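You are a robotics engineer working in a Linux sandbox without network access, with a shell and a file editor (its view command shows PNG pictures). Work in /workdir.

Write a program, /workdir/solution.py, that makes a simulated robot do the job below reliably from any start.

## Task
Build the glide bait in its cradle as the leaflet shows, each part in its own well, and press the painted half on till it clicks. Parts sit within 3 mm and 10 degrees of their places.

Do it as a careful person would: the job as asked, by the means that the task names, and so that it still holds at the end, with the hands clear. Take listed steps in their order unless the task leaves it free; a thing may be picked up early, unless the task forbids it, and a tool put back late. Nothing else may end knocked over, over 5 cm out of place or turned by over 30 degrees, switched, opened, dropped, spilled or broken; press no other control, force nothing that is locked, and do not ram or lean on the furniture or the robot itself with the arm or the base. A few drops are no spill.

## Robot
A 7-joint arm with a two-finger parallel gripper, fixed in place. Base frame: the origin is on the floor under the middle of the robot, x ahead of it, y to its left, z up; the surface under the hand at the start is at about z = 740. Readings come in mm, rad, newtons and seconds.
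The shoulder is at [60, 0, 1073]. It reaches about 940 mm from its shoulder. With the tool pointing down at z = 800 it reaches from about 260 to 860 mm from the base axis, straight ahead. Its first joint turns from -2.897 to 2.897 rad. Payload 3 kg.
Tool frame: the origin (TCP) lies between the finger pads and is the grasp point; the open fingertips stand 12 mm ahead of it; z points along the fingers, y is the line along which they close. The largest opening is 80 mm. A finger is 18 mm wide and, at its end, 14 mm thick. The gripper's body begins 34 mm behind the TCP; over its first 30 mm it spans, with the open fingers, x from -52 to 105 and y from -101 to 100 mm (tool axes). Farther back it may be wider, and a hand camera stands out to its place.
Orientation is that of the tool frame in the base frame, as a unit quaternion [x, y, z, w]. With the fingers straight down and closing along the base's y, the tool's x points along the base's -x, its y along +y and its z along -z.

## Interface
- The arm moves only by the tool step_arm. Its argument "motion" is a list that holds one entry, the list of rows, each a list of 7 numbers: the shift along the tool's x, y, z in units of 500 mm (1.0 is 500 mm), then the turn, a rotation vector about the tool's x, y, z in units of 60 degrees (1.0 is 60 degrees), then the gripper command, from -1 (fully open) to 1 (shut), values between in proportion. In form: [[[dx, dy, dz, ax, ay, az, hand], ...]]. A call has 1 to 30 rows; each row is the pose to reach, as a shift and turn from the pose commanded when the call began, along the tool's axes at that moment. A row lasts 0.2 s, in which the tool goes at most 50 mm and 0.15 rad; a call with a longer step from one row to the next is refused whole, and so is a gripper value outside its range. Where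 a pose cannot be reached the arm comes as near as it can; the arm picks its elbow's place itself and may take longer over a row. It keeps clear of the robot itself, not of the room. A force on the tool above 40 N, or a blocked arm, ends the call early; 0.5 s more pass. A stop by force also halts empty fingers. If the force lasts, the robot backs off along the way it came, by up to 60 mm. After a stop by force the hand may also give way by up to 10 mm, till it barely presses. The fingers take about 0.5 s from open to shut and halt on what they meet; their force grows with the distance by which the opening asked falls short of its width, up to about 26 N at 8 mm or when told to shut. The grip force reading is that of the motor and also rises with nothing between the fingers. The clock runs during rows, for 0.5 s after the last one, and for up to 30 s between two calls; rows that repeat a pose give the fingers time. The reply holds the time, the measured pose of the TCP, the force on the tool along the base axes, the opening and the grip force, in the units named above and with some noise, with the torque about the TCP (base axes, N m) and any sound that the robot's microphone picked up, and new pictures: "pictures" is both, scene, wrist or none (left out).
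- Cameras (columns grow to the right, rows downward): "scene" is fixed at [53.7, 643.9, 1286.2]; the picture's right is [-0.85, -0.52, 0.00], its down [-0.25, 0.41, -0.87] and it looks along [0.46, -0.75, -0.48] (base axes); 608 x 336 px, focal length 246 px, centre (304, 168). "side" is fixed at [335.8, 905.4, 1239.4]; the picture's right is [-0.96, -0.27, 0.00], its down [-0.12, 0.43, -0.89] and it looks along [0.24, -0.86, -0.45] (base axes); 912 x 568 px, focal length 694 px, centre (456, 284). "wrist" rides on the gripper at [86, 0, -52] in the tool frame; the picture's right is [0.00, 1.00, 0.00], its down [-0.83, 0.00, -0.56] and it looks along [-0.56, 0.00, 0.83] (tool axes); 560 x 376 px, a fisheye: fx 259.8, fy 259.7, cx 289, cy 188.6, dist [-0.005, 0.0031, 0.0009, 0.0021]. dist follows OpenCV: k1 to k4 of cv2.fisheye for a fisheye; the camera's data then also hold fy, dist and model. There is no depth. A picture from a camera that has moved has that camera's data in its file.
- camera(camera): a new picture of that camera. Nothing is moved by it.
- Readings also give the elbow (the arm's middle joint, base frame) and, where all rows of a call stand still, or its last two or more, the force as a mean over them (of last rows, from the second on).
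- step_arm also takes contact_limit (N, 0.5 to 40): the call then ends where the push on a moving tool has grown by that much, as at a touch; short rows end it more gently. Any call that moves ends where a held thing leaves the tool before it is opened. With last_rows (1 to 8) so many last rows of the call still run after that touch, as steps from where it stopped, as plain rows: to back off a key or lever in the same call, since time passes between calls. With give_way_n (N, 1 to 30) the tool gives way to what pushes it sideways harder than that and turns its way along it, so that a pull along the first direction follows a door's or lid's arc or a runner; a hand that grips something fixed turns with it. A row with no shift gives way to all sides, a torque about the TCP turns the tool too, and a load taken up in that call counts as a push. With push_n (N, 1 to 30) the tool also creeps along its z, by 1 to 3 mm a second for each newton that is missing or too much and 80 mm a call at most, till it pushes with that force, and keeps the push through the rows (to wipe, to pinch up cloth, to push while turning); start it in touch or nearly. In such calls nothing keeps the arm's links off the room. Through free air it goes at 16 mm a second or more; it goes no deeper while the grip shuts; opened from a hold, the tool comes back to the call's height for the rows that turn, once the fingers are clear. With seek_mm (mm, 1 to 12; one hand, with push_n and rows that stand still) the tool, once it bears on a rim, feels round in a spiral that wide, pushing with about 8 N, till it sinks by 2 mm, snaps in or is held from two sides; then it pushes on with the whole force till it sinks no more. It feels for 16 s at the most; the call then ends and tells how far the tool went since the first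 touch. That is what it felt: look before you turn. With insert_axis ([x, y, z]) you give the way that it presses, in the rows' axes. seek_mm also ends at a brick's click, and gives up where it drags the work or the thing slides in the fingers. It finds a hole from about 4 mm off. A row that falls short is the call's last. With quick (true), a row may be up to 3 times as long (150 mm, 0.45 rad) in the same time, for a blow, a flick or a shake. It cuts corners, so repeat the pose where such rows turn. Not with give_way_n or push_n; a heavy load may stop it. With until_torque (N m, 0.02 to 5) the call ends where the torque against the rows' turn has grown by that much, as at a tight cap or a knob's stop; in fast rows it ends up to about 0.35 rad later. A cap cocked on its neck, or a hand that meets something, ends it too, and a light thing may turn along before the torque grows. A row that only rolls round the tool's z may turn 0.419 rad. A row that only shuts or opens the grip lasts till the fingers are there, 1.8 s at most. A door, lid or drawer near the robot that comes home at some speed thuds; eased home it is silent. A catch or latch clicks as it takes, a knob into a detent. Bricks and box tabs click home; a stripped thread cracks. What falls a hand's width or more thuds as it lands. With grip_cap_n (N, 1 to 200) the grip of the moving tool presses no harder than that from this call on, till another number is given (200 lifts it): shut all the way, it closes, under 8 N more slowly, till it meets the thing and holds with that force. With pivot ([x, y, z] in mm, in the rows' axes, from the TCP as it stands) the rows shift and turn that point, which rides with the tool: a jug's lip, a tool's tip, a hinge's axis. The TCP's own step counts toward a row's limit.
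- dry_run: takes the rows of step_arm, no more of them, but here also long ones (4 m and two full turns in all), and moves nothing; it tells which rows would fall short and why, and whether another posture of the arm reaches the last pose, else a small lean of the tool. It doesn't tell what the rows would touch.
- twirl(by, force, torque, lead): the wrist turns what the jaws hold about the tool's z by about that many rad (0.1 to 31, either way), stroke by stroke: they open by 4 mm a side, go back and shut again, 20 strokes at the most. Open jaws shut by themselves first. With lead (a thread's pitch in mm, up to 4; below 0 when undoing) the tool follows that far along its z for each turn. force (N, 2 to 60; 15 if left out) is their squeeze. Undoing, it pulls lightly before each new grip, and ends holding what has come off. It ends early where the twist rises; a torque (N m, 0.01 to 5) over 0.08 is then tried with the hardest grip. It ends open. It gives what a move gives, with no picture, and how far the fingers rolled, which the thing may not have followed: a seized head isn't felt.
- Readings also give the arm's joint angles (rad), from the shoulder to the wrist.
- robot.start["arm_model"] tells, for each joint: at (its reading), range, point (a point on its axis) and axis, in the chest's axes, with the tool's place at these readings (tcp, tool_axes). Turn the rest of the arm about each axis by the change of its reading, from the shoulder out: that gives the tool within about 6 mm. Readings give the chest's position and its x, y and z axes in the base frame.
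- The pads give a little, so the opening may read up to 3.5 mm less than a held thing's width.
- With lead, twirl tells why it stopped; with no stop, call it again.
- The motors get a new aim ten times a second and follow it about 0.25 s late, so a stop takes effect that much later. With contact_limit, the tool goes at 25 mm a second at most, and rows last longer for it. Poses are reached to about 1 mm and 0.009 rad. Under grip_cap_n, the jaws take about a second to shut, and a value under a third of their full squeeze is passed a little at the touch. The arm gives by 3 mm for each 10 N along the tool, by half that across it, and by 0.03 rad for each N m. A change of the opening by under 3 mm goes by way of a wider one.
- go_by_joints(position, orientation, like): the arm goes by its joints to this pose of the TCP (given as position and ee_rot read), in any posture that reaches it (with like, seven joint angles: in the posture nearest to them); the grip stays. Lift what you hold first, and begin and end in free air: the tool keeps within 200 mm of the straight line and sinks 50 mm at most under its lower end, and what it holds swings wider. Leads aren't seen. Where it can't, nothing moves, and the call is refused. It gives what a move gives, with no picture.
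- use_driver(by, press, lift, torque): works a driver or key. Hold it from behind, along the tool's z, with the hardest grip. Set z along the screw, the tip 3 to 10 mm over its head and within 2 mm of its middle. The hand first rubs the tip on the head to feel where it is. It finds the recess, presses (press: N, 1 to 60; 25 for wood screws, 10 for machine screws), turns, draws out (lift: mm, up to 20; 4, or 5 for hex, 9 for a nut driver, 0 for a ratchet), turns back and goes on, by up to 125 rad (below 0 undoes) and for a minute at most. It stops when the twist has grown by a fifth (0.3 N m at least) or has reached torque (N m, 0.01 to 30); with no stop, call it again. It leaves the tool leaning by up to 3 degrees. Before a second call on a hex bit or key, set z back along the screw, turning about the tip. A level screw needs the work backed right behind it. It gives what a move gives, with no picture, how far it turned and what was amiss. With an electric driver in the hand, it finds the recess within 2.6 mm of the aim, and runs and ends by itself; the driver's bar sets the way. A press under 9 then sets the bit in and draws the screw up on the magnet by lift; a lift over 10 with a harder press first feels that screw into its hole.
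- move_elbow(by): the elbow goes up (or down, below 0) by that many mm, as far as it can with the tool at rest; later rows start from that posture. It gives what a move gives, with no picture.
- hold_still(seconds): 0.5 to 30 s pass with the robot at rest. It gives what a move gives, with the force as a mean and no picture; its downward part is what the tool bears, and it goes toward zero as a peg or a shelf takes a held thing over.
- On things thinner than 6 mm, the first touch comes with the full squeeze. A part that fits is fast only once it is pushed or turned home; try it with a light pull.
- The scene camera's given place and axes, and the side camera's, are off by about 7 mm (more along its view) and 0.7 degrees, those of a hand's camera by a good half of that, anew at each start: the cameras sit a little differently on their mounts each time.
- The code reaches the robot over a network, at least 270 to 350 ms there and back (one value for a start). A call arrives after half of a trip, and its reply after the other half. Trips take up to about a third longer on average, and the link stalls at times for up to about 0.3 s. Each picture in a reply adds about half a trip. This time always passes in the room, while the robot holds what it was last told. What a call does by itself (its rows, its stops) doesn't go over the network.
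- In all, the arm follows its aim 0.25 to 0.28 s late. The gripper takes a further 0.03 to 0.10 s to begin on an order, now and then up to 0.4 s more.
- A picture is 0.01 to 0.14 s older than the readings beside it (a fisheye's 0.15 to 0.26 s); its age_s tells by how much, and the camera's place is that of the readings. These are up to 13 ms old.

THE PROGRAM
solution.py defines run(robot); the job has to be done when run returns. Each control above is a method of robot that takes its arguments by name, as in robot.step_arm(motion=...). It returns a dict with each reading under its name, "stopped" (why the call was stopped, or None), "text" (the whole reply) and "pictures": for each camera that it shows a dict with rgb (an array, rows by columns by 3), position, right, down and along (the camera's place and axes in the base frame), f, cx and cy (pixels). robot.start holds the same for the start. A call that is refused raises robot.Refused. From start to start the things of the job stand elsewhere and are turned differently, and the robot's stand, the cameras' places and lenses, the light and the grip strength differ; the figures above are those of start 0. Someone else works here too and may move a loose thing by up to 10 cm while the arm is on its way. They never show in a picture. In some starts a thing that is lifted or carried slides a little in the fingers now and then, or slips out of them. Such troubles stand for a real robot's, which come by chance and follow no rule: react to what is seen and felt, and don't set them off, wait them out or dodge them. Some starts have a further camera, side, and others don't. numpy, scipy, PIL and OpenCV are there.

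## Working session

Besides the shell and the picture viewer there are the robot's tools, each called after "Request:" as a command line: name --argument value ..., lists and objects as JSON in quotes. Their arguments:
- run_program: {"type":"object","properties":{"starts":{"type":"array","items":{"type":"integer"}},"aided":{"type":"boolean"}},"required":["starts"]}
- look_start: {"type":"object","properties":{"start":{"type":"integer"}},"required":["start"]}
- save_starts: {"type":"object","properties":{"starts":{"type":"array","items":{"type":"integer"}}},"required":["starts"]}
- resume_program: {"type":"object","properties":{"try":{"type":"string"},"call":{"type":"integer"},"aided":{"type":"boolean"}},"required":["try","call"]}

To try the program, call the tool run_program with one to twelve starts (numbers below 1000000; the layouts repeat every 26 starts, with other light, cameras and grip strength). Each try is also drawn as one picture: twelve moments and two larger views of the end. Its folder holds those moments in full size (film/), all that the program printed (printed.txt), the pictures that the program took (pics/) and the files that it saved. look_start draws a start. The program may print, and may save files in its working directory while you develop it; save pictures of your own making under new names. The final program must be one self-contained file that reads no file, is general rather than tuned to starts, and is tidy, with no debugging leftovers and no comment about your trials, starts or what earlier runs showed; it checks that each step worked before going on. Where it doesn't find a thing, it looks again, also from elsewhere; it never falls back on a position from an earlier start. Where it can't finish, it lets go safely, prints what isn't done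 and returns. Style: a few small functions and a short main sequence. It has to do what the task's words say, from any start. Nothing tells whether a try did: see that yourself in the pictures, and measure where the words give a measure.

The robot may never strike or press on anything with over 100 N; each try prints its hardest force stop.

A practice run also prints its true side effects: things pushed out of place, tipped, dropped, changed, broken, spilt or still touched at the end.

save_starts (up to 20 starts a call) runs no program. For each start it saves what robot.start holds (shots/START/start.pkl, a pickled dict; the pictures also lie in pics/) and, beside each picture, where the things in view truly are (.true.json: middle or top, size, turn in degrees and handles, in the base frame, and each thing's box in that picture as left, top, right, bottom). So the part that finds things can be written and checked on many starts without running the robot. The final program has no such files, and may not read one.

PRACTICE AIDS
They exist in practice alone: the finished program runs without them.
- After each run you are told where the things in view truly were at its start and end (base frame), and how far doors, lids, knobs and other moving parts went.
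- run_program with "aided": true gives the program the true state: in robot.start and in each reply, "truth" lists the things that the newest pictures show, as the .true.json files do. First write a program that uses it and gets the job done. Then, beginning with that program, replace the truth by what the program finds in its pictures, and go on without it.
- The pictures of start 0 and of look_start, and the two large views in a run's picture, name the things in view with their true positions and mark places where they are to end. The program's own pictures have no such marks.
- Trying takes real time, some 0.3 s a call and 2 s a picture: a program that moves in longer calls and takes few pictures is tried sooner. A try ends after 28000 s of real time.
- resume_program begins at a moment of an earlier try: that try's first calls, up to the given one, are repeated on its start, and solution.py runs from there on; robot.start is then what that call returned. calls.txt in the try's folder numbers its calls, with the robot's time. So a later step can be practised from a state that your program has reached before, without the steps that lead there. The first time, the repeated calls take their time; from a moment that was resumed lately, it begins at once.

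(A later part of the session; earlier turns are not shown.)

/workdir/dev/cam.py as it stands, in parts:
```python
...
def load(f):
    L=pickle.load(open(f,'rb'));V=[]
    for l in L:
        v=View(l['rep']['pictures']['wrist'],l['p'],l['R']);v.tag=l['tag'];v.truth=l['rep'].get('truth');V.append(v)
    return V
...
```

Request:
run_program --starts '[104,105,107,108,109,110,111,112,118,119,120,121]'

```text
start 104: the program ran to its end; ended at 1141 s after 376 calls; force stops 1, the hardest at 40 N; side effects: none; picture: runs/032_start104/film.png
truly, at the start (base frame, mm): lower bait half middle [661.0, 49.0, 765.0], turned -90.0 degrees; grey lead weight middle [492.0, -214.0, 746.0], turned -91.0 degrees; grey lead weight middle [688.0, -318.0, 758.0], turned 177.0 degrees; grey lead weight middle [671.0, -151.0, 758.0], turned 145.0 degrees; grey lead weight middle [648.0, -239.0, 758.0], turned -127.0 degrees; brass rattle middle [604.0, -284.0, 758.0], turned 156.0 degrees; brass rattle middle [739.0, -327.0, 749.0], turned 147.0 degrees; brass rattle middle [615.0, -328.0, 749.0], turned -90.0 degrees; blue dowel middle [800.0, -151.0, 749.0], turned -116.0 degrees; blue dowel middle [610.0, -174.0, 758.0], turned -76.0 degrees; short hook hanger middle [796.0, -185.0, 750.0], turned 66.0 degrees; short hook hanger middle [577.0, -204.0, 754.0], turned 57.0 degrees; long line tie middle [497.0, -365.0, 749.0], turned 53.0 degrees; green back fin middle [616.0, 447.0, 745.0], turned 125.0 degrees; yellow back fin middle [721.0, 440.0, 747.0], turned 47.0 degrees; red belly fin middle [659.0, 325.0, 754.0], turned -71.0 degrees
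truly, at the end (base frame, mm): lower bait half middle [558.0, 50.0, 771.0], turned -90.0 degrees; grey lead weight middle [544.0, 70.0, 780.0], turned -54.0 degrees; grey lead weight middle [545.0, 30.0, 780.0], turned -150.0 degrees; grey lead weight middle [546.0, 130.0, 780.0], turned 167.0 degrees; grey lead weight middle [544.0, 90.0, 780.0], turned -74.0 degrees; brass rattle middle [557.0, 11.0, 780.0], turned -137.0 degrees; blue dowel middle [558.0, 148.0, 780.0], turned -45.0 degrees; blue dowel middle [555.0, -30.0, 780.0], turned -75.0 degrees; short hook hanger middle [530.0, 50.0, 780.0], turned -90.0 degrees; short hook hanger middle [530.0, 110.0, 780.0], turned -90.0 degrees; long line tie middle [555.0, 184.0, 780.0], turned -90.0 degrees; green back fin middle [592.0, 83.0, 780.0], turned -90.0 degrees; yellow back fin middle [587.0, 17.0, 779.0], turned -89.0 degrees; red belly fin middle [532.0, -17.0, 779.0], turned -92.0 degrees; orange tail fin middle [554.0, -93.0, 780.0], turned -90.0 degrees; upper bait half middle [558.0, 50.0, 787.0], turned -90.0 degrees
Done: the glide bait is built and has clicked shut.
calls 376 pictures 179 cpu 202 wall 1530 sim 1141.1

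start 105: the program ran to its end; ended at 1184 s after 364 calls; force stops 1, the hardest at 40 N; side effects: none; picture: runs/032_start105/film.png
truly, at the start (base frame, mm): lower bait half middle [656.0, 253.0, 765.0], turned -90.0 degrees; grey lead weight middle [835.0, -34.0, 749.0], turned -154.0 degrees; grey lead weight middle [567.0, -67.0, 758.0], turned -174.0 degrees; grey lead weight middle [769.0, -164.0, 758.0], turned 18.0 degrees; grey lead weight middle [760.0, -31.0, 758.0], turned 44.0 degrees; brass rattle middle [512.0, -221.0, 749.0], turned 92.0 degrees; brass rattle middle [587.0, -31.0, 758.0], turned -118.0 degrees; brass rattle middle [543.0, -22.0, 758.0], turned -52.0 degrees; blue dowel middle [700.0, -92.0, 758.0], turned 51.0 degrees; blue dowel middle [582.0, -185.0, 749.0], turned -91.0 degrees; short hook hanger middle [661.0, -83.0, 754.0], turned 112.0 degrees; short hook hanger middle [666.0, -233.0, 749.0], turned -79.0 degrees; long line tie middle [506.0, -170.0, 749.0], turned -104.0 degrees; green back fin middle [728.0, 395.0, 758.0], turned -14.0 degrees; yellow back fin middle [528.0, 614.0, 745.0], turned 74.0 degrees; red belly fin middle [648.0, 484.0, 758.0], turned -96.0 degrees
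truly, at the end (base frame, mm): lower bait half middle [558.0, 200.0, 771.0], turned -91.0 degrees; grey lead weight middle [545.0, 180.0, 780.0], turned -7.0 degrees; grey lead weight middle [545.0, 240.0, 780.0], turned -107.0 degrees; grey lead weight middle [545.0, 220.0, 780.0], turned 106.0 degrees; grey lead weight middle [547.0, 280.0, 780.0], turned 136.0 degrees; brass rattle middle [565.0, 260.0, 780.0], turned 161.0 degrees; brass rattle middle [557.0, 160.0, 780.0], turned -75.0 degrees; brass rattle middle [564.0, 200.0, 780.0], turned -15.0 degrees; blue dowel middle [554.0, 120.0, 780.0], turned 104.0 degrees; blue dowel middle [559.0, 298.0, 780.0], turned -106.0 degrees; short hook hanger middle [530.0, 260.0, 780.0], turned -91.0 degrees; short hook hanger middle [530.0, 200.0, 780.0], turned -88.0 degrees; long line tie middle [556.0, 334.0, 780.0], turned -91.0 degrees; green back fin middle [592.0, 233.0, 779.0], turned -91.0 degrees; yellow back fin middle [586.0, 167.0, 779.0], turned -91.0 degrees; red belly fin middle [531.0, 133.0, 779.0], turned -90.0 degrees
weight: the fingers met something on their way
Done: the glide bait is built and has clicked shut.
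calls 364 pictures 183 cpu 234 wall 1590 sim 1183.4

start 107: the program ran to its end; ended at 1526 s after 512 calls; force stops 0; side effects: none; picture: runs/032_start107/film.png
truly, at the start (base frame, mm): lower bait half middle [661.0, 99.0, 765.0], turned -90.0 degrees; grey lead weight middle [608.0, -188.0, 758.0], turned 126.0 degrees; grey lead weight middle [734.0, -97.0, 758.0], turned 109.0 degrees; grey lead weight middle [562.0, -307.0, 749.0], turned 116.0 degrees; grey lead weight middle [637.0, -151.0, 758.0], turned -178.0 degrees; brass rattle middle [803.0, 133.0, 749.0], turned 156.0 degrees; brass rattle middle [669.0, -191.0, 758.0], turned -160.0 degrees; brass rattle middle [601.0, -261.0, 758.0], turned -93.0 degrees; blue dowel middle [558.0, -82.0, 758.0], turned -40.0 degrees; blue dowel middle [778.0, -117.0, 758.0], turned -49.0 degrees; short hook hanger middle [569.0, -230.0, 754.0], turned -170.0 degrees; short hook hanger middle [574.0, -370.0, 749.0], turned -60.0 degrees; long line tie middle [780.0, -289.0, 750.0], turned 104.0 degrees; green back fin middle [676.0, 483.0, 748.0], turned -85.0 degrees; yellow back fin middle [567.0, 440.0, 754.0], turned 161.0 degrees; red belly fin middle [557.0, 306.0, 754.0], turned 174.0 degrees
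truly, at the end (base frame, mm): lower bait half middle [558.0, 100.0, 771.0], turned -90.0 degrees; grey lead weight middle [546.0, 180.0, 780.0], turned 165.0 degrees; grey lead weight middle [544.0, 120.0, 780.0], turned -164.0 degrees; grey lead weight middle [545.0, 80.0, 780.0], turned 154.0 degrees; grey lead weight middle [544.0, 140.0, 780.0], turned -139.0 degrees; brass rattle middle [557.0, 60.0, 780.0], turned -117.0 degrees; brass rattle middle [564.0, 100.0, 780.0], turned -105.0 degrees; brass rattle middle [564.0, 160.0, 780.0], turned -13.0 degrees; blue dowel middle [556.0, 20.0, 780.0], turned -45.0 degrees; blue dowel middle [558.0, 198.0, 780.0], turned 72.0 degrees; short hook hanger middle [529.0, 160.0, 780.0], turned -90.0 degrees; short hook hanger middle [530.0, 100.0, 780.0], turned -90.0 degrees; long line tie middle [555.0, 234.0, 780.0], turned -90.0 degrees; green back fin middle [592.0, 133.0, 779.0], turned -90.0 degrees; yellow back fin middle [587.0, 67.0, 779.0], turned -90.0 degrees; red belly fin middle [532.0, 32.0, 779.0], turned -90.0 degrees
weight: the fingers did not close on it as planned
dowel: stopped in row 18: the held thing left the tool; the commanded pose is now the measured one
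hanger: stopped in row 12: the held thing left the tool; the commanded pose is now the measured one
tie: stopped in row 18: the held thing left the tool; the commanded pose is now the measured one
Done: the glide bait is built and has clicked shut.
calls 512 pictures 278 cpu 237 wall 1840 sim 1525.8

start 108: the program ran to its end; ended at 1096 s after 383 calls; force stops 1, the hardest at 40 N; side effects: none; picture: runs/032_start108/film.png
truly, at the start (base frame, mm): lower bait half middle [661.0, 199.0, 765.0], turned -90.0 degrees; grey lead weight middle [580.0, -13.0, 758.0], turned 135.0 degrees; grey lead weight middle [770.0, 33.0, 758.0], turned 155.0 degrees; grey lead weight middle [541.0, -131.0, 758.0], turned -70.0 degrees; grey lead weight middle [589.0, 16.0, 758.0], turned -119.0 degrees; brass rattle middle [784.0, -17.0, 758.0], turned 60.0 degrees; brass rattle middle [713.0, -70.0, 758.0], turned 158.0 degrees; brass rattle middle [760.0, -147.0, 758.0], turned 81.0 degrees; blue dowel middle [691.0, -11.0, 758.0], turned -152.0 degrees; blue dowel middle [500.0, -186.0, 749.0], turned 29.0 degrees; short hook hanger middle [742.0, -11.0, 754.0], turned 48.0 degrees; short hook hanger middle [700.0, -124.0, 754.0], turned 85.0 degrees; long line tie middle [647.0, -2.0, 758.0], turned -47.0 degrees; green back fin middle [714.0, 576.0, 750.0], turned -86.0 degrees; yellow back fin middle [734.0, 457.0, 754.0], turned -104.0 degrees; red belly fin middle [689.0, 390.0, 754.0], turned 76.0 degrees
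truly, at the end (base frame, mm): lower bait half middle [558.0, 200.0, 771.0], turned -91.0 degrees; grey lead weight middle [545.0, 220.0, 780.0], turned 169.0 degrees; grey lead weight middle [547.0, 280.0, 780.0], turned -112.0 degrees; grey lead weight middle [545.0, 240.0, 780.0], turned -17.0 degrees; grey lead weight middle [545.0, 180.0, 780.0], turned -144.0 degrees; brass rattle middle [564.0, 200.0, 780.0], turned 164.0 degrees; brass rattle middle [557.0, 160.0, 780.0], turned -137.0 degrees; brass rattle middle [565.0, 260.0, 780.0], turned 162.0 degrees; blue dowel middle [555.0, 120.0, 780.0], turned -105.0 degrees; blue dowel middle [559.0, 298.0, 780.0], turned 81.0 degrees; short hook hanger middle [530.0, 260.0, 780.0], turned -91.0 degrees; short hook hanger middle [530.0, 200.0, 780.0], turned -91.0 degrees; long line tie middle [557.0, 334.0, 780.0], turned -91.0 degrees; green back fin middle [592.0, 233.0, 779.0], turned -91.0 degrees; yellow back fin middle [586.0, 167.0, 779.0], turned -91.0 degrees; red belly fin middle [531.0, 133.0, 779.0], turned -89.0 degrees
green fin: the arm fell short
Done: the glide bait is built and has clicked shut.
calls 383 pictures 186 cpu 148 wall 1412 sim 1095.7

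start 109: the program ran to its end; ended at 1119 s after 374 calls; force stops 0; side effects: none; picture: runs/032_start109/film.png
truly, at the start (base frame, mm): lower bait half middle [661.0, 99.0, 765.0], turned -90.0 degrees; grey lead weight middle [501.0, -255.0, 749.0], turned 121.0 degrees; grey lead weight middle [546.0, -278.0, 749.0], turned 113.0 degrees; grey lead weight middle [538.0, -198.0, 758.0], turned -176.0 degrees; grey lead weight middle [722.0, -309.0, 749.0], turned -59.0 degrees; brass rattle middle [759.0, -282.0, 749.0], turned -40.0 degrees; brass rattle middle [769.0, -232.0, 758.0], turned 47.0 degrees; brass rattle middle [571.0, -168.0, 758.0], turned -164.0 degrees; blue dowel middle [491.0, -188.0, 749.0], turned -111.0 degrees; blue dowel middle [523.0, -133.0, 758.0], turned 7.0 degrees; short hook hanger middle [776.0, -364.0, 749.0], turned 34.0 degrees; short hook hanger middle [641.0, -326.0, 749.0], turned 33.0 degrees; long line tie middle [565.0, -229.0, 758.0], turned 176.0 degrees; green back fin middle [705.0, 294.0, 754.0], turned 119.0 degrees; yellow back fin middle [518.0, 327.0, 753.0], turned 98.0 degrees; red belly fin middle [737.0, 476.0, 750.0], turned 119.0 degrees
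truly, at the end (base frame, mm): lower bait half middle [557.0, 99.0, 771.0], turned -90.0 degrees; grey lead weight middle [543.0, 139.0, 780.0], turned -178.0 degrees; grey lead weight middle [543.0, 120.0, 780.0], turned 135.0 degrees; grey lead weight middle [545.0, 179.0, 780.0], turned -93.0 degrees; grey lead weight middle [544.0, 79.0, 780.0], turned -5.0 degrees; brass rattle middle [563.0, 160.0, 780.0], turned -45.0 degrees; brass rattle middle [563.0, 99.0, 780.0], turned 137.0 degrees; brass rattle middle [556.0, 60.0, 780.0], turned -75.0 degrees; blue dowel middle [557.0, 197.0, 780.0], turned -64.0 degrees; blue dowel middle [554.0, 20.0, 780.0], turned 74.0 degrees; short hook hanger middle [529.0, 159.0, 780.0], turned -90.0 degrees; short hook hanger middle [529.0, 99.0, 780.0], turned -90.0 degrees; long line tie middle [554.0, 234.0, 780.0], turned -90.0 degrees; green back fin middle [591.0, 132.0, 779.0], turned -90.0 degrees; yellow back fin middle [586.0, 66.0, 779.0], turned -90.0 degrees; red belly fin middle [531.0, 32.0, 779.0], turned -90.0 degrees
Done: the glide bait is built and has clicked shut.
calls 374 pictures 180 cpu 149 wall 1414 sim 1118.9

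start 110: the program ran to its end; ended at 1147 s after 369 calls; force stops 0; side effects: none; picture: runs/032_start110/film.png
truly, at the start (base frame, mm): lower bait half middle [503.0, 502.0, 765.0], turned -45.0 degrees; grey lead weight middle [373.0, 289.0, 749.0], turned -50.0 degrees; grey lead weight middle [640.0, 326.0, 758.0], turned -1.0 degrees; grey lead weight middle [548.0, 271.0, 758.0], turned 95.0 degrees; grey lead weight middle [612.0, 309.0, 758.0], turned 144.0 degrees; brass rattle middle [582.0, 299.0, 758.0], turned -149.0 degrees; brass rattle middle [745.0, 179.0, 749.0], turned -45.0 degrees; brass rattle middle [730.0, 369.0, 758.0], turned 150.0 degrees; blue dowel middle [660.0, 349.0, 758.0], turned 119.0 degrees; blue dowel middle [780.0, 196.0, 749.0], turned -167.0 degrees; short hook hanger middle [600.0, 338.0, 754.0], turned 139.0 degrees; short hook hanger middle [587.0, 203.0, 750.0], turned -4.0 degrees; long line tie middle [745.0, 464.0, 744.0], turned -47.0 degrees; green back fin middle [401.0, 652.0, 754.0], turned 45.0 degrees; yellow back fin middle [285.0, 732.0, 754.0], turned -9.0 degrees; red belly fin middle [329.0, 666.0, 754.0], turned 45.0 degrees
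truly, at the end (base frame, mm): lower bait half middle [430.0, 430.0, 771.0], turned -45.0 degrees; grey lead weight middle [365.0, 479.0, 780.0], turned -31.0 degrees; grey lead weight middle [392.0, 449.0, 780.0], turned 97.0 degrees; grey lead weight middle [405.0, 435.0, 780.0], turned 154.0 degrees; grey lead weight middle [434.0, 407.0, 780.0], turned 102.0 degrees; brass rattle middle [457.0, 401.0, 780.0], turned -120.0 degrees; brass rattle middle [434.0, 434.0, 780.0], turned 30.0 degrees; brass rattle middle [392.0, 478.0, 780.0], turned -151.0 degrees; blue dowel middle [484.0, 371.0, 780.0], turned 150.0 degrees; blue dowel middle [362.0, 500.0, 780.0], turned -120.0 degrees; short hook hanger middle [409.0, 410.0, 780.0], turned -46.0 degrees; short hook hanger middle [367.0, 453.0, 780.0], turned -46.0 degrees; long line tie middle [334.0, 524.0, 780.0], turned -45.0 degrees; green back fin middle [431.0, 477.0, 779.0], turned -45.0 degrees; yellow back fin middle [473.0, 426.0, 779.0], turned -46.0 degrees; red belly fin middle [458.0, 364.0, 779.0], turned -46.0 degrees
tie: stopped in row 20: the held thing left the tool; the commanded pose is now the measured one
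Done: the glide bait is built and has clicked shut.
calls 369 pictures 192 cpu 215 wall 1524 sim 1146.8

start 111: the program ran to its end; ended at 1480 s after 417 calls; force stops 0; side effects: none; picture: runs/032_start111/film.png
truly, at the start (base frame, mm): lower bait half middle [661.0, 99.0, 765.0], turned -90.0 degrees; grey lead weight middle [699.0, -210.0, 758.0], turned 122.0 degrees; grey lead weight middle [534.0, -245.0, 758.0], turned 150.0 degrees; grey lead weight middle [624.0, -336.0, 749.0], turned 166.0 degrees; grey lead weight middle [716.0, -132.0, 758.0], turned 134.0 degrees; brass rattle middle [639.0, -392.0, 749.0], turned 178.0 degrees; brass rattle middle [535.0, -197.0, 758.0], turned -39.0 degrees; brass rattle middle [737.0, -328.0, 749.0], turned 132.0 degrees; blue dowel middle [523.0, -79.0, 758.0], turned -75.0 degrees; blue dowel middle [716.0, -171.0, 758.0], turned -63.0 degrees; short hook hanger middle [617.0, -150.0, 758.0], turned -70.0 degrees; short hook hanger middle [524.0, -140.0, 754.0], turned -63.0 degrees; long line tie middle [647.0, -206.0, 758.0], turned -88.0 degrees; green back fin middle [617.0, 395.0, 758.0], turned -115.0 degrees; yellow back fin middle [792.0, 295.0, 749.0], turned -89.0 degrees; red belly fin middle [543.0, 347.0, 754.0], turned -103.0 degrees
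truly, at the end (base frame, mm): lower bait half middle [558.0, 100.0, 771.0], turned -91.0 degrees; grey lead weight middle [544.0, 121.0, 780.0], turned 178.0 degrees; grey lead weight middle [547.0, 180.0, 780.0], turned -169.0 degrees; grey lead weight middle [545.0, 81.0, 780.0], turned -131.0 degrees; grey lead weight middle [545.0, 141.0, 780.0], turned -176.0 degrees; brass rattle middle [565.0, 160.0, 780.0], turned -39.0 degrees; brass rattle middle [557.0, 61.0, 780.0], turned 26.0 degrees; brass rattle middle [565.0, 100.0, 780.0], turned -139.0 degrees; blue dowel middle [555.0, 20.0, 780.0], turned -75.0 degrees; blue dowel middle [559.0, 198.0, 780.0], turned -36.0 degrees; short hook hanger middle [530.0, 101.0, 780.0], turned -91.0 degrees; short hook hanger middle [530.0, 161.0, 780.0], turned -91.0 degrees; long line tie middle [556.0, 235.0, 780.0], turned -91.0 degrees; green back fin middle [592.0, 133.0, 779.0], turned -91.0 degrees; yellow back fin middle [586.0, 67.0, 779.0], turned -91.0 degrees; red belly fin middle [531.0, 33.0, 779.0], turned -91.0 degrees
tail fin: stopped in row 1: the held thing left the tool; the commanded pose is now the measured one
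Done: the glide bait is built and has clicked shut.
calls 417 pictures 236 cpu 486 wall 2125 sim 1480.0

start 112: the program ran to its end; ended at 1478 s after 491 calls; force stops 0; side effects: none; picture: runs/032_start112/film.png
truly, at the start (base frame, mm): lower bait half middle [661.0, 199.0, 765.0], turned -90.0 degrees; grey lead weight middle [561.0, -276.0, 749.0], turned 145.0 degrees; grey lead weight middle [519.0, -46.0, 758.0], turned -81.0 degrees; grey lead weight middle [647.0, -109.0, 758.0], turned -43.0 degrees; grey lead weight middle [577.0, -35.0, 758.0], turned -172.0 degrees; brass rattle middle [491.0, -80.0, 746.0], turned 90.0 degrees; brass rattle middle [660.0, 1.0, 758.0], turned -157.0 degrees; brass rattle middle [655.0, -279.0, 749.0], turned -78.0 degrees; blue dowel middle [747.0, -202.0, 749.0], turned 124.0 degrees; blue dowel middle [777.0, -117.0, 758.0], turned -86.0 degrees; short hook hanger middle [686.0, -98.0, 754.0], turned -112.0 degrees; short hook hanger middle [735.0, 28.0, 754.0], turned -176.0 degrees; long line tie middle [676.0, -50.0, 758.0], turned -139.0 degrees; green back fin middle [709.0, 413.0, 758.0], turned -99.0 degrees; yellow back fin middle [611.0, 438.0, 754.0], turned -164.0 degrees; red belly fin middle [724.0, 573.0, 750.0], turned 21.0 degrees
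truly, at the end (base frame, mm): lower bait half middle [558.0, 200.0, 771.0], turned -90.0 degrees; grey lead weight middle [544.0, 180.0, 780.0], turned 141.0 degrees; grey lead weight middle [544.0, 220.0, 780.0], turned -26.0 degrees; grey lead weight middle [546.0, 280.0, 780.0], turned 4.0 degrees; grey lead weight middle [544.0, 240.0, 780.0], turned -146.0 degrees; brass rattle middle [564.0, 261.0, 780.0], turned -135.0 degrees; brass rattle middle [556.0, 160.0, 780.0], turned -110.0 degrees; brass rattle middle [564.0, 201.0, 780.0], turned 14.0 degrees; blue dowel middle [558.0, 298.0, 780.0], turned -177.0 degrees; blue dowel middle [554.0, 120.0, 780.0], turned -18.0 degrees; short hook hanger middle [529.0, 201.0, 780.0], turned -90.0 degrees; short hook hanger middle [529.0, 260.0, 780.0], turned -90.0 degrees; long line tie middle [555.0, 334.0, 780.0], turned -90.0 degrees; green back fin middle [591.0, 233.0, 779.0], turned -90.0 degrees; yellow back fin middle [586.0, 167.0, 779.0], turned -90.0 degrees; red belly fin middle [531.0, 133.0, 779.0], turned -90.0 degrees
weight: it does not show between the fingers
weight: stopped in row 1: the held thing left the tool; the commanded pose is now the measured one
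red fin: the arm fell short
Done: the glide bait is built and has clicked shut.
calls 491 pictures 269 cpu 200 wall 1780 sim 1477.4

start 118: the program ran to its end; ended at 1148 s after 371 calls; force stops 0; side effects: none; picture: runs/032_start118/film.png
truly, at the start (base frame, mm): lower bait half middle [661.0, 99.0, 765.0], turned -90.0 degrees; grey lead weight middle [546.0, -299.0, 749.0], turned 32.0 degrees; grey lead weight middle [724.0, -102.0, 758.0], turned 173.0 degrees; grey lead weight middle [647.0, -238.0, 758.0], turned 9.0 degrees; grey lead weight middle [601.0, -185.0, 758.0], turned -139.0 degrees; brass rattle middle [642.0, -95.0, 758.0], turned -53.0 degrees; brass rattle middle [646.0, -288.0, 746.0], turned -176.0 degrees; brass rattle middle [513.0, -87.0, 758.0], turned 135.0 degrees; blue dowel middle [548.0, -94.0, 758.0], turned 4.0 degrees; blue dowel middle [766.0, -347.0, 749.0], turned -12.0 degrees; short hook hanger middle [786.0, -128.0, 754.0], turned 130.0 degrees; short hook hanger middle [495.0, -212.0, 749.0], turned 161.0 degrees; long line tie middle [636.0, -372.0, 749.0], turned 120.0 degrees; green back fin middle [676.0, 308.0, 754.0], turned -29.0 degrees; yellow back fin middle [525.0, 312.0, 754.0], turned 29.0 degrees; red belly fin middle [734.0, 449.0, 754.0], turned 70.0 degrees
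truly, at the end (base frame, mm): lower bait half middle [558.0, 100.0, 771.0], turned -89.0 degrees; grey lead weight middle [545.0, 81.0, 780.0], turned 120.0 degrees; grey lead weight middle [546.0, 181.0, 780.0], turned -135.0 degrees; grey lead weight middle [544.0, 141.0, 780.0], turned 85.0 degrees; grey lead weight middle [544.0, 121.0, 780.0], turned -59.0 degrees; brass rattle middle [564.0, 101.0, 780.0], turned 16.0 degrees; brass rattle middle [564.0, 160.0, 780.0], turned -151.0 degrees; brass rattle middle [558.0, 61.0, 780.0], turned -165.0 degrees; blue dowel middle [556.0, 20.0, 780.0], turned 43.0 degrees; blue dowel middle [557.0, 198.0, 780.0], turned 70.0 degrees; short hook hanger middle [529.0, 161.0, 780.0], turned -90.0 degrees; short hook hanger middle [529.0, 101.0, 780.0], turned -90.0 degrees; long line tie middle [554.0, 235.0, 780.0], turned -90.0 degrees; green back fin middle [592.0, 134.0, 779.0], turned -89.0 degrees; yellow back fin middle [587.0, 67.0, 778.0], turned -90.0 degrees; red belly fin middle [532.0, 33.0, 779.0], turned -89.0 degrees
Done: the glide bait is built and has clicked shut.
calls 371 pictures 177 cpu 175 wall 1490 sim 1147.4

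start 119: the program ran to its end; ended at 1291 s after 426 calls; force stops 0; side effects: none; picture: runs/032_start119/film.png
truly, at the start (base frame, mm): lower bait half middle [661.0, 199.0, 765.0], turned -90.0 degrees; grey lead weight middle [623.0, -231.0, 749.0], turned -154.0 degrees; grey lead weight middle [642.0, -77.0, 758.0], turned -41.0 degrees; grey lead weight middle [727.0, -131.0, 758.0], turned 145.0 degrees; grey lead weight middle [786.0, -143.0, 758.0], turned 103.0 degrees; brass rattle middle [614.0, -149.0, 758.0], turned 144.0 degrees; brass rattle middle [607.0, -111.0, 758.0], turned 114.0 degrees; brass rattle middle [628.0, -185.0, 749.0], turned -7.0 degrees; blue dowel middle [662.0, 22.0, 758.0], turned -110.0 degrees; blue dowel middle [578.0, -10.0, 758.0], turned -39.0 degrees; short hook hanger middle [525.0, -92.0, 754.0], turned 65.0 degrees; short hook hanger middle [630.0, -304.0, 749.0], turned 157.0 degrees; long line tie middle [767.0, 2.0, 758.0], turned 73.0 degrees; green back fin middle [521.0, 425.0, 754.0], turned 163.0 degrees; yellow back fin middle [589.0, 412.0, 754.0], turned -83.0 degrees; red belly fin middle [768.0, 381.0, 754.0], turned -101.0 degrees
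truly, at the end (base frame, mm): lower bait half middle [557.0, 200.0, 771.0], turned -90.0 degrees; grey lead weight middle [545.0, 180.0, 780.0], turned -118.0 degrees; grey lead weight middle [545.0, 281.0, 780.0], turned -2.0 degrees; grey lead weight middle [543.0, 240.0, 780.0], turned -154.0 degrees; grey lead weight middle [543.0, 220.0, 780.0], turned 166.0 degrees; brass rattle middle [557.0, 161.0, 780.0], turned -163.0 degrees; brass rattle middle [564.0, 261.0, 780.0], turned 166.0 degrees; blue dowel middle [557.0, 298.0, 780.0], turned -82.0 degrees; blue dowel middle [555.0, 120.0, 780.0], turned -15.0 degrees; short hook hanger middle [529.0, 261.0, 780.0], turned -90.0 degrees; short hook hanger middle [529.0, 201.0, 780.0], turned -90.0 degrees; long line tie middle [554.0, 335.0, 780.0], turned -90.0 degrees; green back fin middle [591.0, 234.0, 779.0], turned -90.0 degrees; yellow back fin middle [586.0, 167.0, 779.0], turned -90.0 degrees; red belly fin middle [532.0, 133.0, 779.0], turned -89.0 degrees; orange tail fin middle [554.0, 57.0, 780.0], turned -90.0 degrees
weight: stopped in row 14: the held thing left the tool; the commanded pose is now the measured one
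tie: it does not show between the fingers
Done: the glide bait is built and has clicked shut.
calls 426 pictures 229 cpu 191 wall 1644 sim 1290.9

start 120: the program ran to its end; ended at 1252 s after 404 calls; force stops 0; side effects: none; picture: runs/032_start120/film.png
truly, at the start (base frame, mm): lower bait half middle [433.0, 573.0, 765.0], turned -45.0 degrees; grey lead weight middle [669.0, 253.0, 749.0], turned -43.0 degrees; grey lead weight middle [527.0, 242.0, 749.0], turned -106.0 degrees; grey lead weight middle [766.0, 395.0, 758.0], turned 76.0 degrees; grey lead weight middle [501.0, 274.0, 749.0], turned -114.0 degrees; brass rattle middle [637.0, 286.0, 758.0], turned -71.0 degrees; brass rattle middle [467.0, 313.0, 749.0], turned -169.0 degrees; brass rattle middle [547.0, 346.0, 758.0], turned 116.0 degrees; blue dowel middle [746.0, 288.0, 749.0], turned -175.0 degrees; blue dowel middle [625.0, 163.0, 749.0], turned 115.0 degrees; short hook hanger middle [796.0, 369.0, 749.0], turned 168.0 degrees; short hook hanger middle [635.0, 521.0, 754.0], turned 111.0 degrees; long line tie middle [701.0, 231.0, 749.0], turned 63.0 degrees; green back fin middle [378.0, 787.0, 754.0], turned 126.0 degrees; yellow back fin middle [182.0, 667.0, 754.0], turned 134.0 degrees; red belly fin middle [124.0, 719.0, 754.0], turned -36.0 degrees
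truly, at the end (base frame, mm): lower bait half middle [359.0, 501.0, 771.0], turned -44.0 degrees; grey lead weight middle [321.0, 519.0, 780.0], turned -41.0 degrees; grey lead weight middle [335.0, 505.0, 780.0], turned -50.0 degrees; grey lead weight middle [293.0, 549.0, 780.0], turned 131.0 degrees; grey lead weight middle [364.0, 477.0, 780.0], turned -119.0 degrees; brass rattle middle [387.0, 472.0, 780.0], turned -9.0 degrees; brass rattle middle [320.0, 548.0, 780.0], turned -136.0 degrees; brass rattle middle [364.0, 505.0, 780.0], turned 167.0 degrees; blue dowel middle [414.0, 443.0, 780.0], turned -60.0 degrees; blue dowel middle [290.0, 570.0, 780.0], turned 175.0 degrees; short hook hanger middle [339.0, 480.0, 780.0], turned -44.0 degrees; short hook hanger middle [297.0, 523.0, 780.0], turned -45.0 degrees; long line tie middle [261.0, 593.0, 780.0], turned -45.0 degrees; green back fin middle [359.0, 548.0, 779.0], turned -45.0 degrees; yellow back fin middle [403.0, 498.0, 779.0], turned -45.0 degrees; red belly fin middle [389.0, 435.0, 779.0], turned -44.0 degrees
Done: the glide bait is built and has clicked shut.
calls 404 pictures 193 cpu 260 wall 1727 sim 1251.4

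start 121: the program ran to its end; ended at 1096 s after 364 calls; force stops 0; side effects: none; picture: runs/032_start121/film.png
truly, at the start (base frame, mm): lower bait half middle [711.0, 99.0, 765.0], turned -90.0 degrees; grey lead weight middle [639.0, -87.0, 758.0], turned -71.0 degrees; grey lead weight middle [818.0, -163.0, 758.0], turned 59.0 degrees; grey lead weight middle [763.0, -132.0, 758.0], turned -142.0 degrees; grey lead weight middle [820.0, -99.0, 758.0], turned 162.0 degrees; brass rattle middle [539.0, -171.0, 749.0], turned 91.0 degrees; brass rattle middle [704.0, -185.0, 758.0], turned 151.0 degrees; brass rattle middle [538.0, -236.0, 746.0], turned -90.0 degrees; blue dowel middle [586.0, -125.0, 758.0], turned -34.0 degrees; blue dowel middle [706.0, -128.0, 758.0], turned 119.0 degrees; short hook hanger middle [641.0, -187.0, 758.0], turned 180.0 degrees; short hook hanger middle [755.0, -217.0, 754.0], turned 49.0 degrees; long line tie middle [791.0, -315.0, 749.0], turned -133.0 degrees; green back fin middle [690.0, 384.0, 758.0], turned -78.0 degrees; yellow back fin middle [627.0, 431.0, 754.0], turned -92.0 degrees; red belly fin middle [781.0, 336.0, 758.0], turned 104.0 degrees
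truly, at the end (base frame, mm): lower bait half middle [608.0, 100.0, 771.0], turned -90.0 degrees; grey lead weight middle [595.0, 80.0, 780.0], turned -64.0 degrees; grey lead weight middle [594.0, 120.0, 780.0], turned 145.0 degrees; grey lead weight middle [596.0, 180.0, 780.0], turned -104.0 degrees; grey lead weight middle [594.0, 140.0, 780.0], turned -114.0 degrees; brass rattle middle [615.0, 101.0, 780.0], turned 151.0 degrees; brass rattle middle [608.0, 60.0, 780.0], turned -149.0 degrees; brass rattle middle [614.0, 160.0, 780.0], turned 120.0 degrees; blue dowel middle [605.0, 20.0, 780.0], turned 15.0 degrees; blue dowel middle [608.0, 198.0, 780.0], turned 135.0 degrees; short hook hanger middle [580.0, 160.0, 780.0], turned -90.0 degrees; short hook hanger middle [580.0, 100.0, 780.0], turned -90.0 degrees; long line tie middle [605.0, 234.0, 780.0], turned -90.0 degrees; green back fin middle [642.0, 133.0, 780.0], turned -90.0 degrees; yellow back fin middle [636.0, 67.0, 779.0], turned -90.0 degrees; red belly fin middle [582.0, 33.0, 779.0], turned -89.0 degrees
tie: the fingers did not close on it as planned
tail fin: the arm fell short
Done: the glide bait is built and has clicked shut.
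calls 364 pictures 179 cpu 165 wall 1398 sim 1095.6
```

```bash
cd /workdir; for s in 104 105 108; do echo == $s; python3 - <<E
import pickle
L=pickle.load(open('runs/032_start$s/log.pkl','rb'))
for i,(n,kw,r,t) in enumerate(L):
    if r.get('stopped') and ('force' in r['stopped'] or 'block' in r['stopped']) and 'contact' not in r['stopped']:
        print(i,t,r['t'],r['stopped'][:200],{k:v for k,v in kw.items() if k!='motion'},r['position'],r['ft_force'])
E
done; grep -h "SHORT\|TROUBLE" runs/032_start{108,112,121}/notes.txt | cut -c1-200; ls runs/032_start104 runs/032_start104/film
```

```text
== 104
89 carry 293.1 stopped in row 7: the force on the tool changed by as much as was asked; the commanded pose now lies on the row's line, as far along as the tool got {'pictures': 'none', 'contact_limit': 2.5} [400.4, -49.1, 757.5] [-0.5, -0.3, 0.0]
141 carry 434.3 stopped in row 6: the force on the tool changed by as much as was asked; the commanded pose now lies on the row's line, as far along as the tool got {'pictures': 'none', 'contact_limit': 12} [564.4, 51.1, 802.3] [0.5, -1.0, 0.6]
179 hover 531.8 stopped in row 1: the force on the tool passed its limit at 40 N (the readings are from after the stop); the commanded pose is now the measured one {} [609.9, -174.1, 773.2] [-0.9, 0.4, 2.2]
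216 carry 679.2 stopped in row 7: the force on the tool changed by as much as was asked; the commanded pose now lies on the row's line, as far along as the tool got {'pictures': 'none', 'contact_limit': 2.5} [413.0, -40.3, 758.0] [-0.2, 0.4, 0.0]
257 carry 793.5 stopped in row 5: the force on the tool changed by as much as was asked; the commanded pose now lies on the row's line, as far along as the tool got {'pictures': 'none', 'contact_limit': 12} [577.6, 89.3, 803.2] [-1.2, -0.3, 3.8]
300 carry 909.7 stopped in row 6: the force on the tool changed by as much as was asked; the commanded pose now lies on the row's line, as far along as the tool got {'pictures': 'none', 'contact_limit': 12} [555.8, -58.9, 797.1] [-0.6, -0.2, 0.9]
357 carry 1083.4 stopped in row 6: the force on the tool changed by as much as was asked; the commanded pose now lies on the row's line, as far along as the tool got {'pictures': 'none', 'contact_limit': 5} [556.7, 65.3, 795.3] [0.4, 0.4, 1.3]
== 105
22 carry 80.6 stopped in row 6: the force on the tool changed by as much as was asked; the commanded pose now lies on the row's line, as far along as the tool got {'pictures': 'none', 'contact_limit': 5} [557.2, 214.0, 779.3] [-0.2, 0.2, -0.8]
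66 carry 230.1 stopped in row 6: the force on the tool changed by as much as was asked; the commanded pose now lies on the row's line, as far along as the tool got {'pictures': 'none', 'contact_limit': 12} [545.0, 278.8, 794.5] [-0.6, -0.2, 0.9]
105 hover 362.9 stopped in row 7: the force on the tool changed by as much as was asked; the commanded pose now lies on the row's line, as far along as the tool got {'pictures': 'none', 'contact_limit': 18} [824.3, -29.3, 777.0] [-2.1, -0.5, 4.9]
132 carry 529.4 stopped in row 7: the force on the tool changed by as much as was asked; the commanded pose now lies on the row's line, as far along as the tool got {'pictures': 'none', 'contact_limit': 2.5} [404.8, 97.7, 760.4] [-0.1, -0.3, -0.1]
307 carry 986.4 stopped in row 1: the force on the tool passed its limit at 40 N (the readings are from after the stop); the commanded pose is now the measured one {} [553.7, 92.1, 794.7] [0.7, -1.4, 0.3]
353 look at 1146.2 stopped in row 21: the force on the tool changed by as much as was asked; the commanded pose now lies on the row's line, as far along as the tool got {'pictures': 'none', 'contact_limit': 18} [556.8, 215.3, 807.4] [-1.0, -0.3, 0.9]
== 108
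80 carry 267.2 stopped in row 5: the force on the tool changed by as much as was asked; the commanded pose now lies on the row's line, as far along as the tool got {'pictures': 'none', 'contact_limit': 12} [546.4, 241.0, 802.9] [-0.4, 0.2, 0.3]
188 carry 555.4 stopped in row 7: the force on the tool changed by as much as was asked; the commanded pose now lies on the row's line, as far along as the tool got {'pictures': 'none', 'contact_limit': 2.5} [402.3, 109.3, 761.8] [1.1, 0.1, 0.7]
200 carry 584.3 stopped in row 6: the force on the tool changed by as much as was asked; the commanded pose now lies on the row's line, as far along as the tool got {'pictures': 'none', 'contact_limit': 12} [540.9, 260.9, 802.0] [0.0, 0.0, 1.9]
203 carry 589.7 stopped in row 6: the force on the tool changed by as much as was asked; the commanded pose now lies on the row's line, as far along as the tool got {'pictures': 'none', 'contact_limit': 12} [538.0, 262.5, 801.6] [-0.8, -0.2, 2.7]
223 carry 645.9 stopped in row 4: the force on the tool changed by as much as was asked; the commanded pose now lies on the row's line, as far along as the tool got {'pictures': 'none', 'contact_limit': 12} [541.6, 200.2, 801.5] [0.1, -0.8, 0.8]
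324 ease 900.5 stopped in row 1: the force on the tool passed its limit at 40 N (the readings are from after the stop); the commanded pose is now the measured one {} [555.3, 91.8, 793.9] [-1.0, -2.4, 0.1]
251 t717 SHORT [ -81.7 -155.3    8.2] [ -79.9 -155.2   -2.7]
252 t718 SHORT [ -81.8 -155.3    6.1] [ -79.9 -155.2   -2.7]
253 t720 SHORT [ -82.2 -155.2    4.7] [ -79.9 -155.2   -2.7]
253 t720 TROUBLE green fin the arm fell short [ -82.2 -155.2    4.7]
72 t258 TROUBLE weight it does not show between the fingers [473.8   1.8  10.1]
132 t431 TROUBLE weight stopped in row 1: the held thing left the tool; the commanded pose is now the measured one [17.6 72.1 32.2]
347 t1039 SHORT [ -88.2 -161.8   66.7] [ -87.9 -164.5   -1.9]
348 t1041 SHORT [ -88.3 -161.8   61.6] [ -87.9 -164.5   -1.9]
349 t1042 SHORT [ -88.8 -161.    57.7] [ -87.9 -164.5   -1.9]
349 t1042 TROUBLE red fin the arm fell short [ -88.8 -161.    57.7]
224 t667 TROUBLE tie the fingers did not close on it as planned [420.4 164.2 -16.1]
291 t872 SHORT [ -58.2 -172.6  119.6] [ -58.3 -171.8   -7. ]
292 t874 SHORT [ -57.5 -171.5  113.5] [ -58.3 -171.8   -7. ]
293 t875 SHORT [ -57.6 -170.8  110. ] [ -58.3 -171.8   -7. ]
293 t875 TROUBLE tail fin the arm fell short [ -57.6 -170.8  110. ]
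runs/032_start104:
calls.txt
film
film.png
log.pkl
notes.pkl
notes.txt
pics
printed.txt
solution.py

runs/032_start104/film:
00_0s.png
01_47s.png
02_93s.png
03_125s.png
04_179s.png
05_261s.png
06_362s.png
07_506s.png
08_732s.png
09_858s.png
10_1009s.png
11_1141s.png
```

```bash
cd /workdir; python3 - <<'E'
import pickle, numpy as np
np.set_printoptions(suppress=True,precision=2,linewidth=200)
for s,lo,hi in ((108,249,257),(112,344,353),(121,288,298)):
    print('==',s)
    L=pickle.load(open(f'runs/032_start{s}/log.pkl','rb'))
    for i in range(lo,hi):
        n,kw,r,t=L[i]
        txt=[l for l in r['text'].split('\n') if 'reach' in l or 'stopp' in l or 'short' in l]
        print(i,n,t,len(kw.get('motion',[[]])[0]),r['position'],np.array(r['joint angles']),r['opening'],' '.join(txt)[:230])
E
python3 - <<'E'
from PIL import Image
import glob
ss=[104,105,107,108,109,110,111,112,118,119,120,121]
im=Image.open('/workdir/runs/032_start104/film.png'); print(im.size)
E
```

```text
== 108
249 step_arm hover 4 [699.2, 568.8, 785.8] [ 0.78  1.25 -0.09  0.98 -0.34  0.42 -2.43] 38.3 
250 step_arm carry 20 [404.5, 282.0, 830.0] [ 1.8   0.6  -1.08  2.78 -0.46 -0.49 -2.08] 38.0 
251 step_arm carry 6 [403.4, 281.1, 786.8] [ 1.41  0.59 -0.58  2.75  0.05 -0.58 -2.53] 38.0 out of reach, approached as far as the arm can: row 2 (row 2: joint 6 at its end (1 is at the shoulder); short by 11.0 mm and 0.0 rad)
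252 step_arm carry 5 [403.4, 281.2, 784.7] [ 1.44  0.61 -0.61  2.75  0.02 -0.58 -2.49] 38.0 out of reach, approached as far as the arm can: row 1 (row 1: joint 6 at its end (1 is at the shoulder); short by 9.0 mm and 0.0 rad)
253 step_arm carry 5 [403.5, 281.6, 783.3] [ 1.43  0.61 -0.6   2.74  0.01 -0.57 -2.49] 38.0 out of reach, approached as far as the arm can: row 1 (row 1: joint 6 at its end (1 is at the shoulder); short by 7.0 mm and 0.0 rad)
254 step_arm carry 20 [403.9, 282.1, 777.3] [ 1.4   0.62 -0.56  2.73  0.04 -0.57 -2.52] 38.0 out of reach, approached as far as the arm can: row 2 (row 2: joint 6 at its end (1 is at the shoulder); short by 6.0 mm and 0.0 rad)
255 step_arm carry 1 [404.0, 281.9, 777.1] [ 1.4   0.62 -0.56  2.73  0.04 -0.57 -2.52] 44.0 
256 step_arm carry 6 [392.8, 279.3, 824.4] [ 1.56  0.43 -0.7   2.82  0.12 -0.47 -2.62] 44.0 
== 112
344 step_arm hover 1 [707.9, 581.1, 765.9] [ 0.58  1.41  0.29  0.81 -0.59  0.39 -3.1 ] 5.2 
345 step_arm hover 4 [703.3, 579.4, 785.3] [ 0.56  1.31  0.28  0.93 -0.61  0.36 -3.06] 5.2 
346 step_arm carry 20 [396.5, 287.0, 853.5] [ 1.34  0.31 -0.66  2.85 -0.24 -0.56 -3.1 ] 5.1 
347 step_arm carry 7 [397.4, 287.9, 845.5] [ 0.94  0.3  -0.21  2.84  0.01 -0.58 -3.35] 5.1 out of reach, approached as far as the arm can: row 1 (row 1: joint 6 at its end (1 is at the shoulder); short by 19.0 mm and 0.0 rad)
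348 step_arm carry 7 [397.4, 288.0, 840.4] [ 0.93  0.31 -0.21  2.83 -0.01 -0.58 -3.34] 5.1 out of reach, approached as far as the arm can: row 1 (row 1: joint 6 at its end (1 is at the shoulder); short by 20.0 mm and 0.0 rad)
349 step_arm carry 7 [398.2, 288.5, 836.5] [ 0.94  0.32 -0.21  2.83 -0.   -0.57 -3.34] 5.1 out of reach, approached as far as the arm can: row 1 (row 1: joint 6 at its end (1 is at the shoulder); short by 16.0 mm and 0.017 rad)
350 step_arm carry 20 [397.6, 289.3, 831.4] [ 0.94  0.35 -0.21  2.82 -0.   -0.58 -3.33] 5.1 out of reach, approached as far as the arm can: row 2 (row 2: joint 6 at its end (1 is at the shoulder); short by 3.0 mm and 0.0 rad)
351 step_arm carry 1 [398.0, 289.3, 831.5] [ 0.93  0.34 -0.2   2.82 -0.01 -0.57 -3.33] 10.8 
352 step_arm carry 6 [389.2, 283.4, 878.7] [ 1.    0.12 -0.25  2.9   0.08 -0.43 -3.42] 10.8 
== 121
288 step_arm hover 1 [779.7, 493.0, 760.2] [ 0.27  1.52  0.63  0.82 -0.64  0.26 -3.32] 5.3 
289 step_arm hover 4 [776.3, 490.0, 779.3] [ 0.23  1.44  0.61  0.94 -0.66  0.23 -3.28] 5.3 
290 step_arm carry 20 [479.7, 198.9, 900.7] [-0.23  0.22  0.44  2.81 -0.52 -0.56 -3.17] 5.3 
291 step_arm carry 12 [437.3, 157.2, 898.4] [-1.11  0.36  1.29  3.   -0.16 -0.57 -3.64] 5.3 out of reach, approached as far as the arm can: row 4 (row 4: joint 4, 6, 7 at its end (1 is at the shoulder); short by 24.0 mm and 0.0 rad)
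292 step_arm carry 9 [438.4, 156.5, 892.3] [-1.05  0.37  1.23  3.   -0.14 -0.57 -3.66] 5.3 out of reach, approached as far as the arm can: row 1 (row 1: joint 4, 6, 7 at its end (1 is at the shoulder); short by 19.0 mm and 0.017 rad)
293 step_arm carry 9 [439.1, 156.6, 888.8] [-1.03  0.38  1.2   2.99 -0.17 -0.57 -3.66] 5.3 out of reach, approached as far as the arm can: row 1 (row 1: joint 6, 7 at its end (1 is at the shoulder); short by 21.0 mm and 0.017 rad)
294 step_arm carry 20 [440.6, 156.1, 881.6] [-0.95  0.39  1.12  2.98 -0.17 -0.58 -3.66] 5.3 out of reach, approached as far as the arm can: row 3 (row 3: joint 6, 7 at its end (1 is at the shoulder); short by 7.0 mm and 0.017 rad)
295 step_arm carry 1 [440.7, 156.1, 881.6] [-0.96  0.38  1.13  2.97 -0.17 -0.57 -3.65] 11.6 
296 step_arm carry 6 [430.5, 147.7, 927.2] [-1.69  0.2   1.72  3.   -0.67 -0.45 -3.19] 11.6 
297 step_arm locate 20 [534.3, 114.8, 962.5] [-2.11  0.12  2.32  2.54  0.06  0.51 -1.17] 11.6 
(1280, 1000)
```

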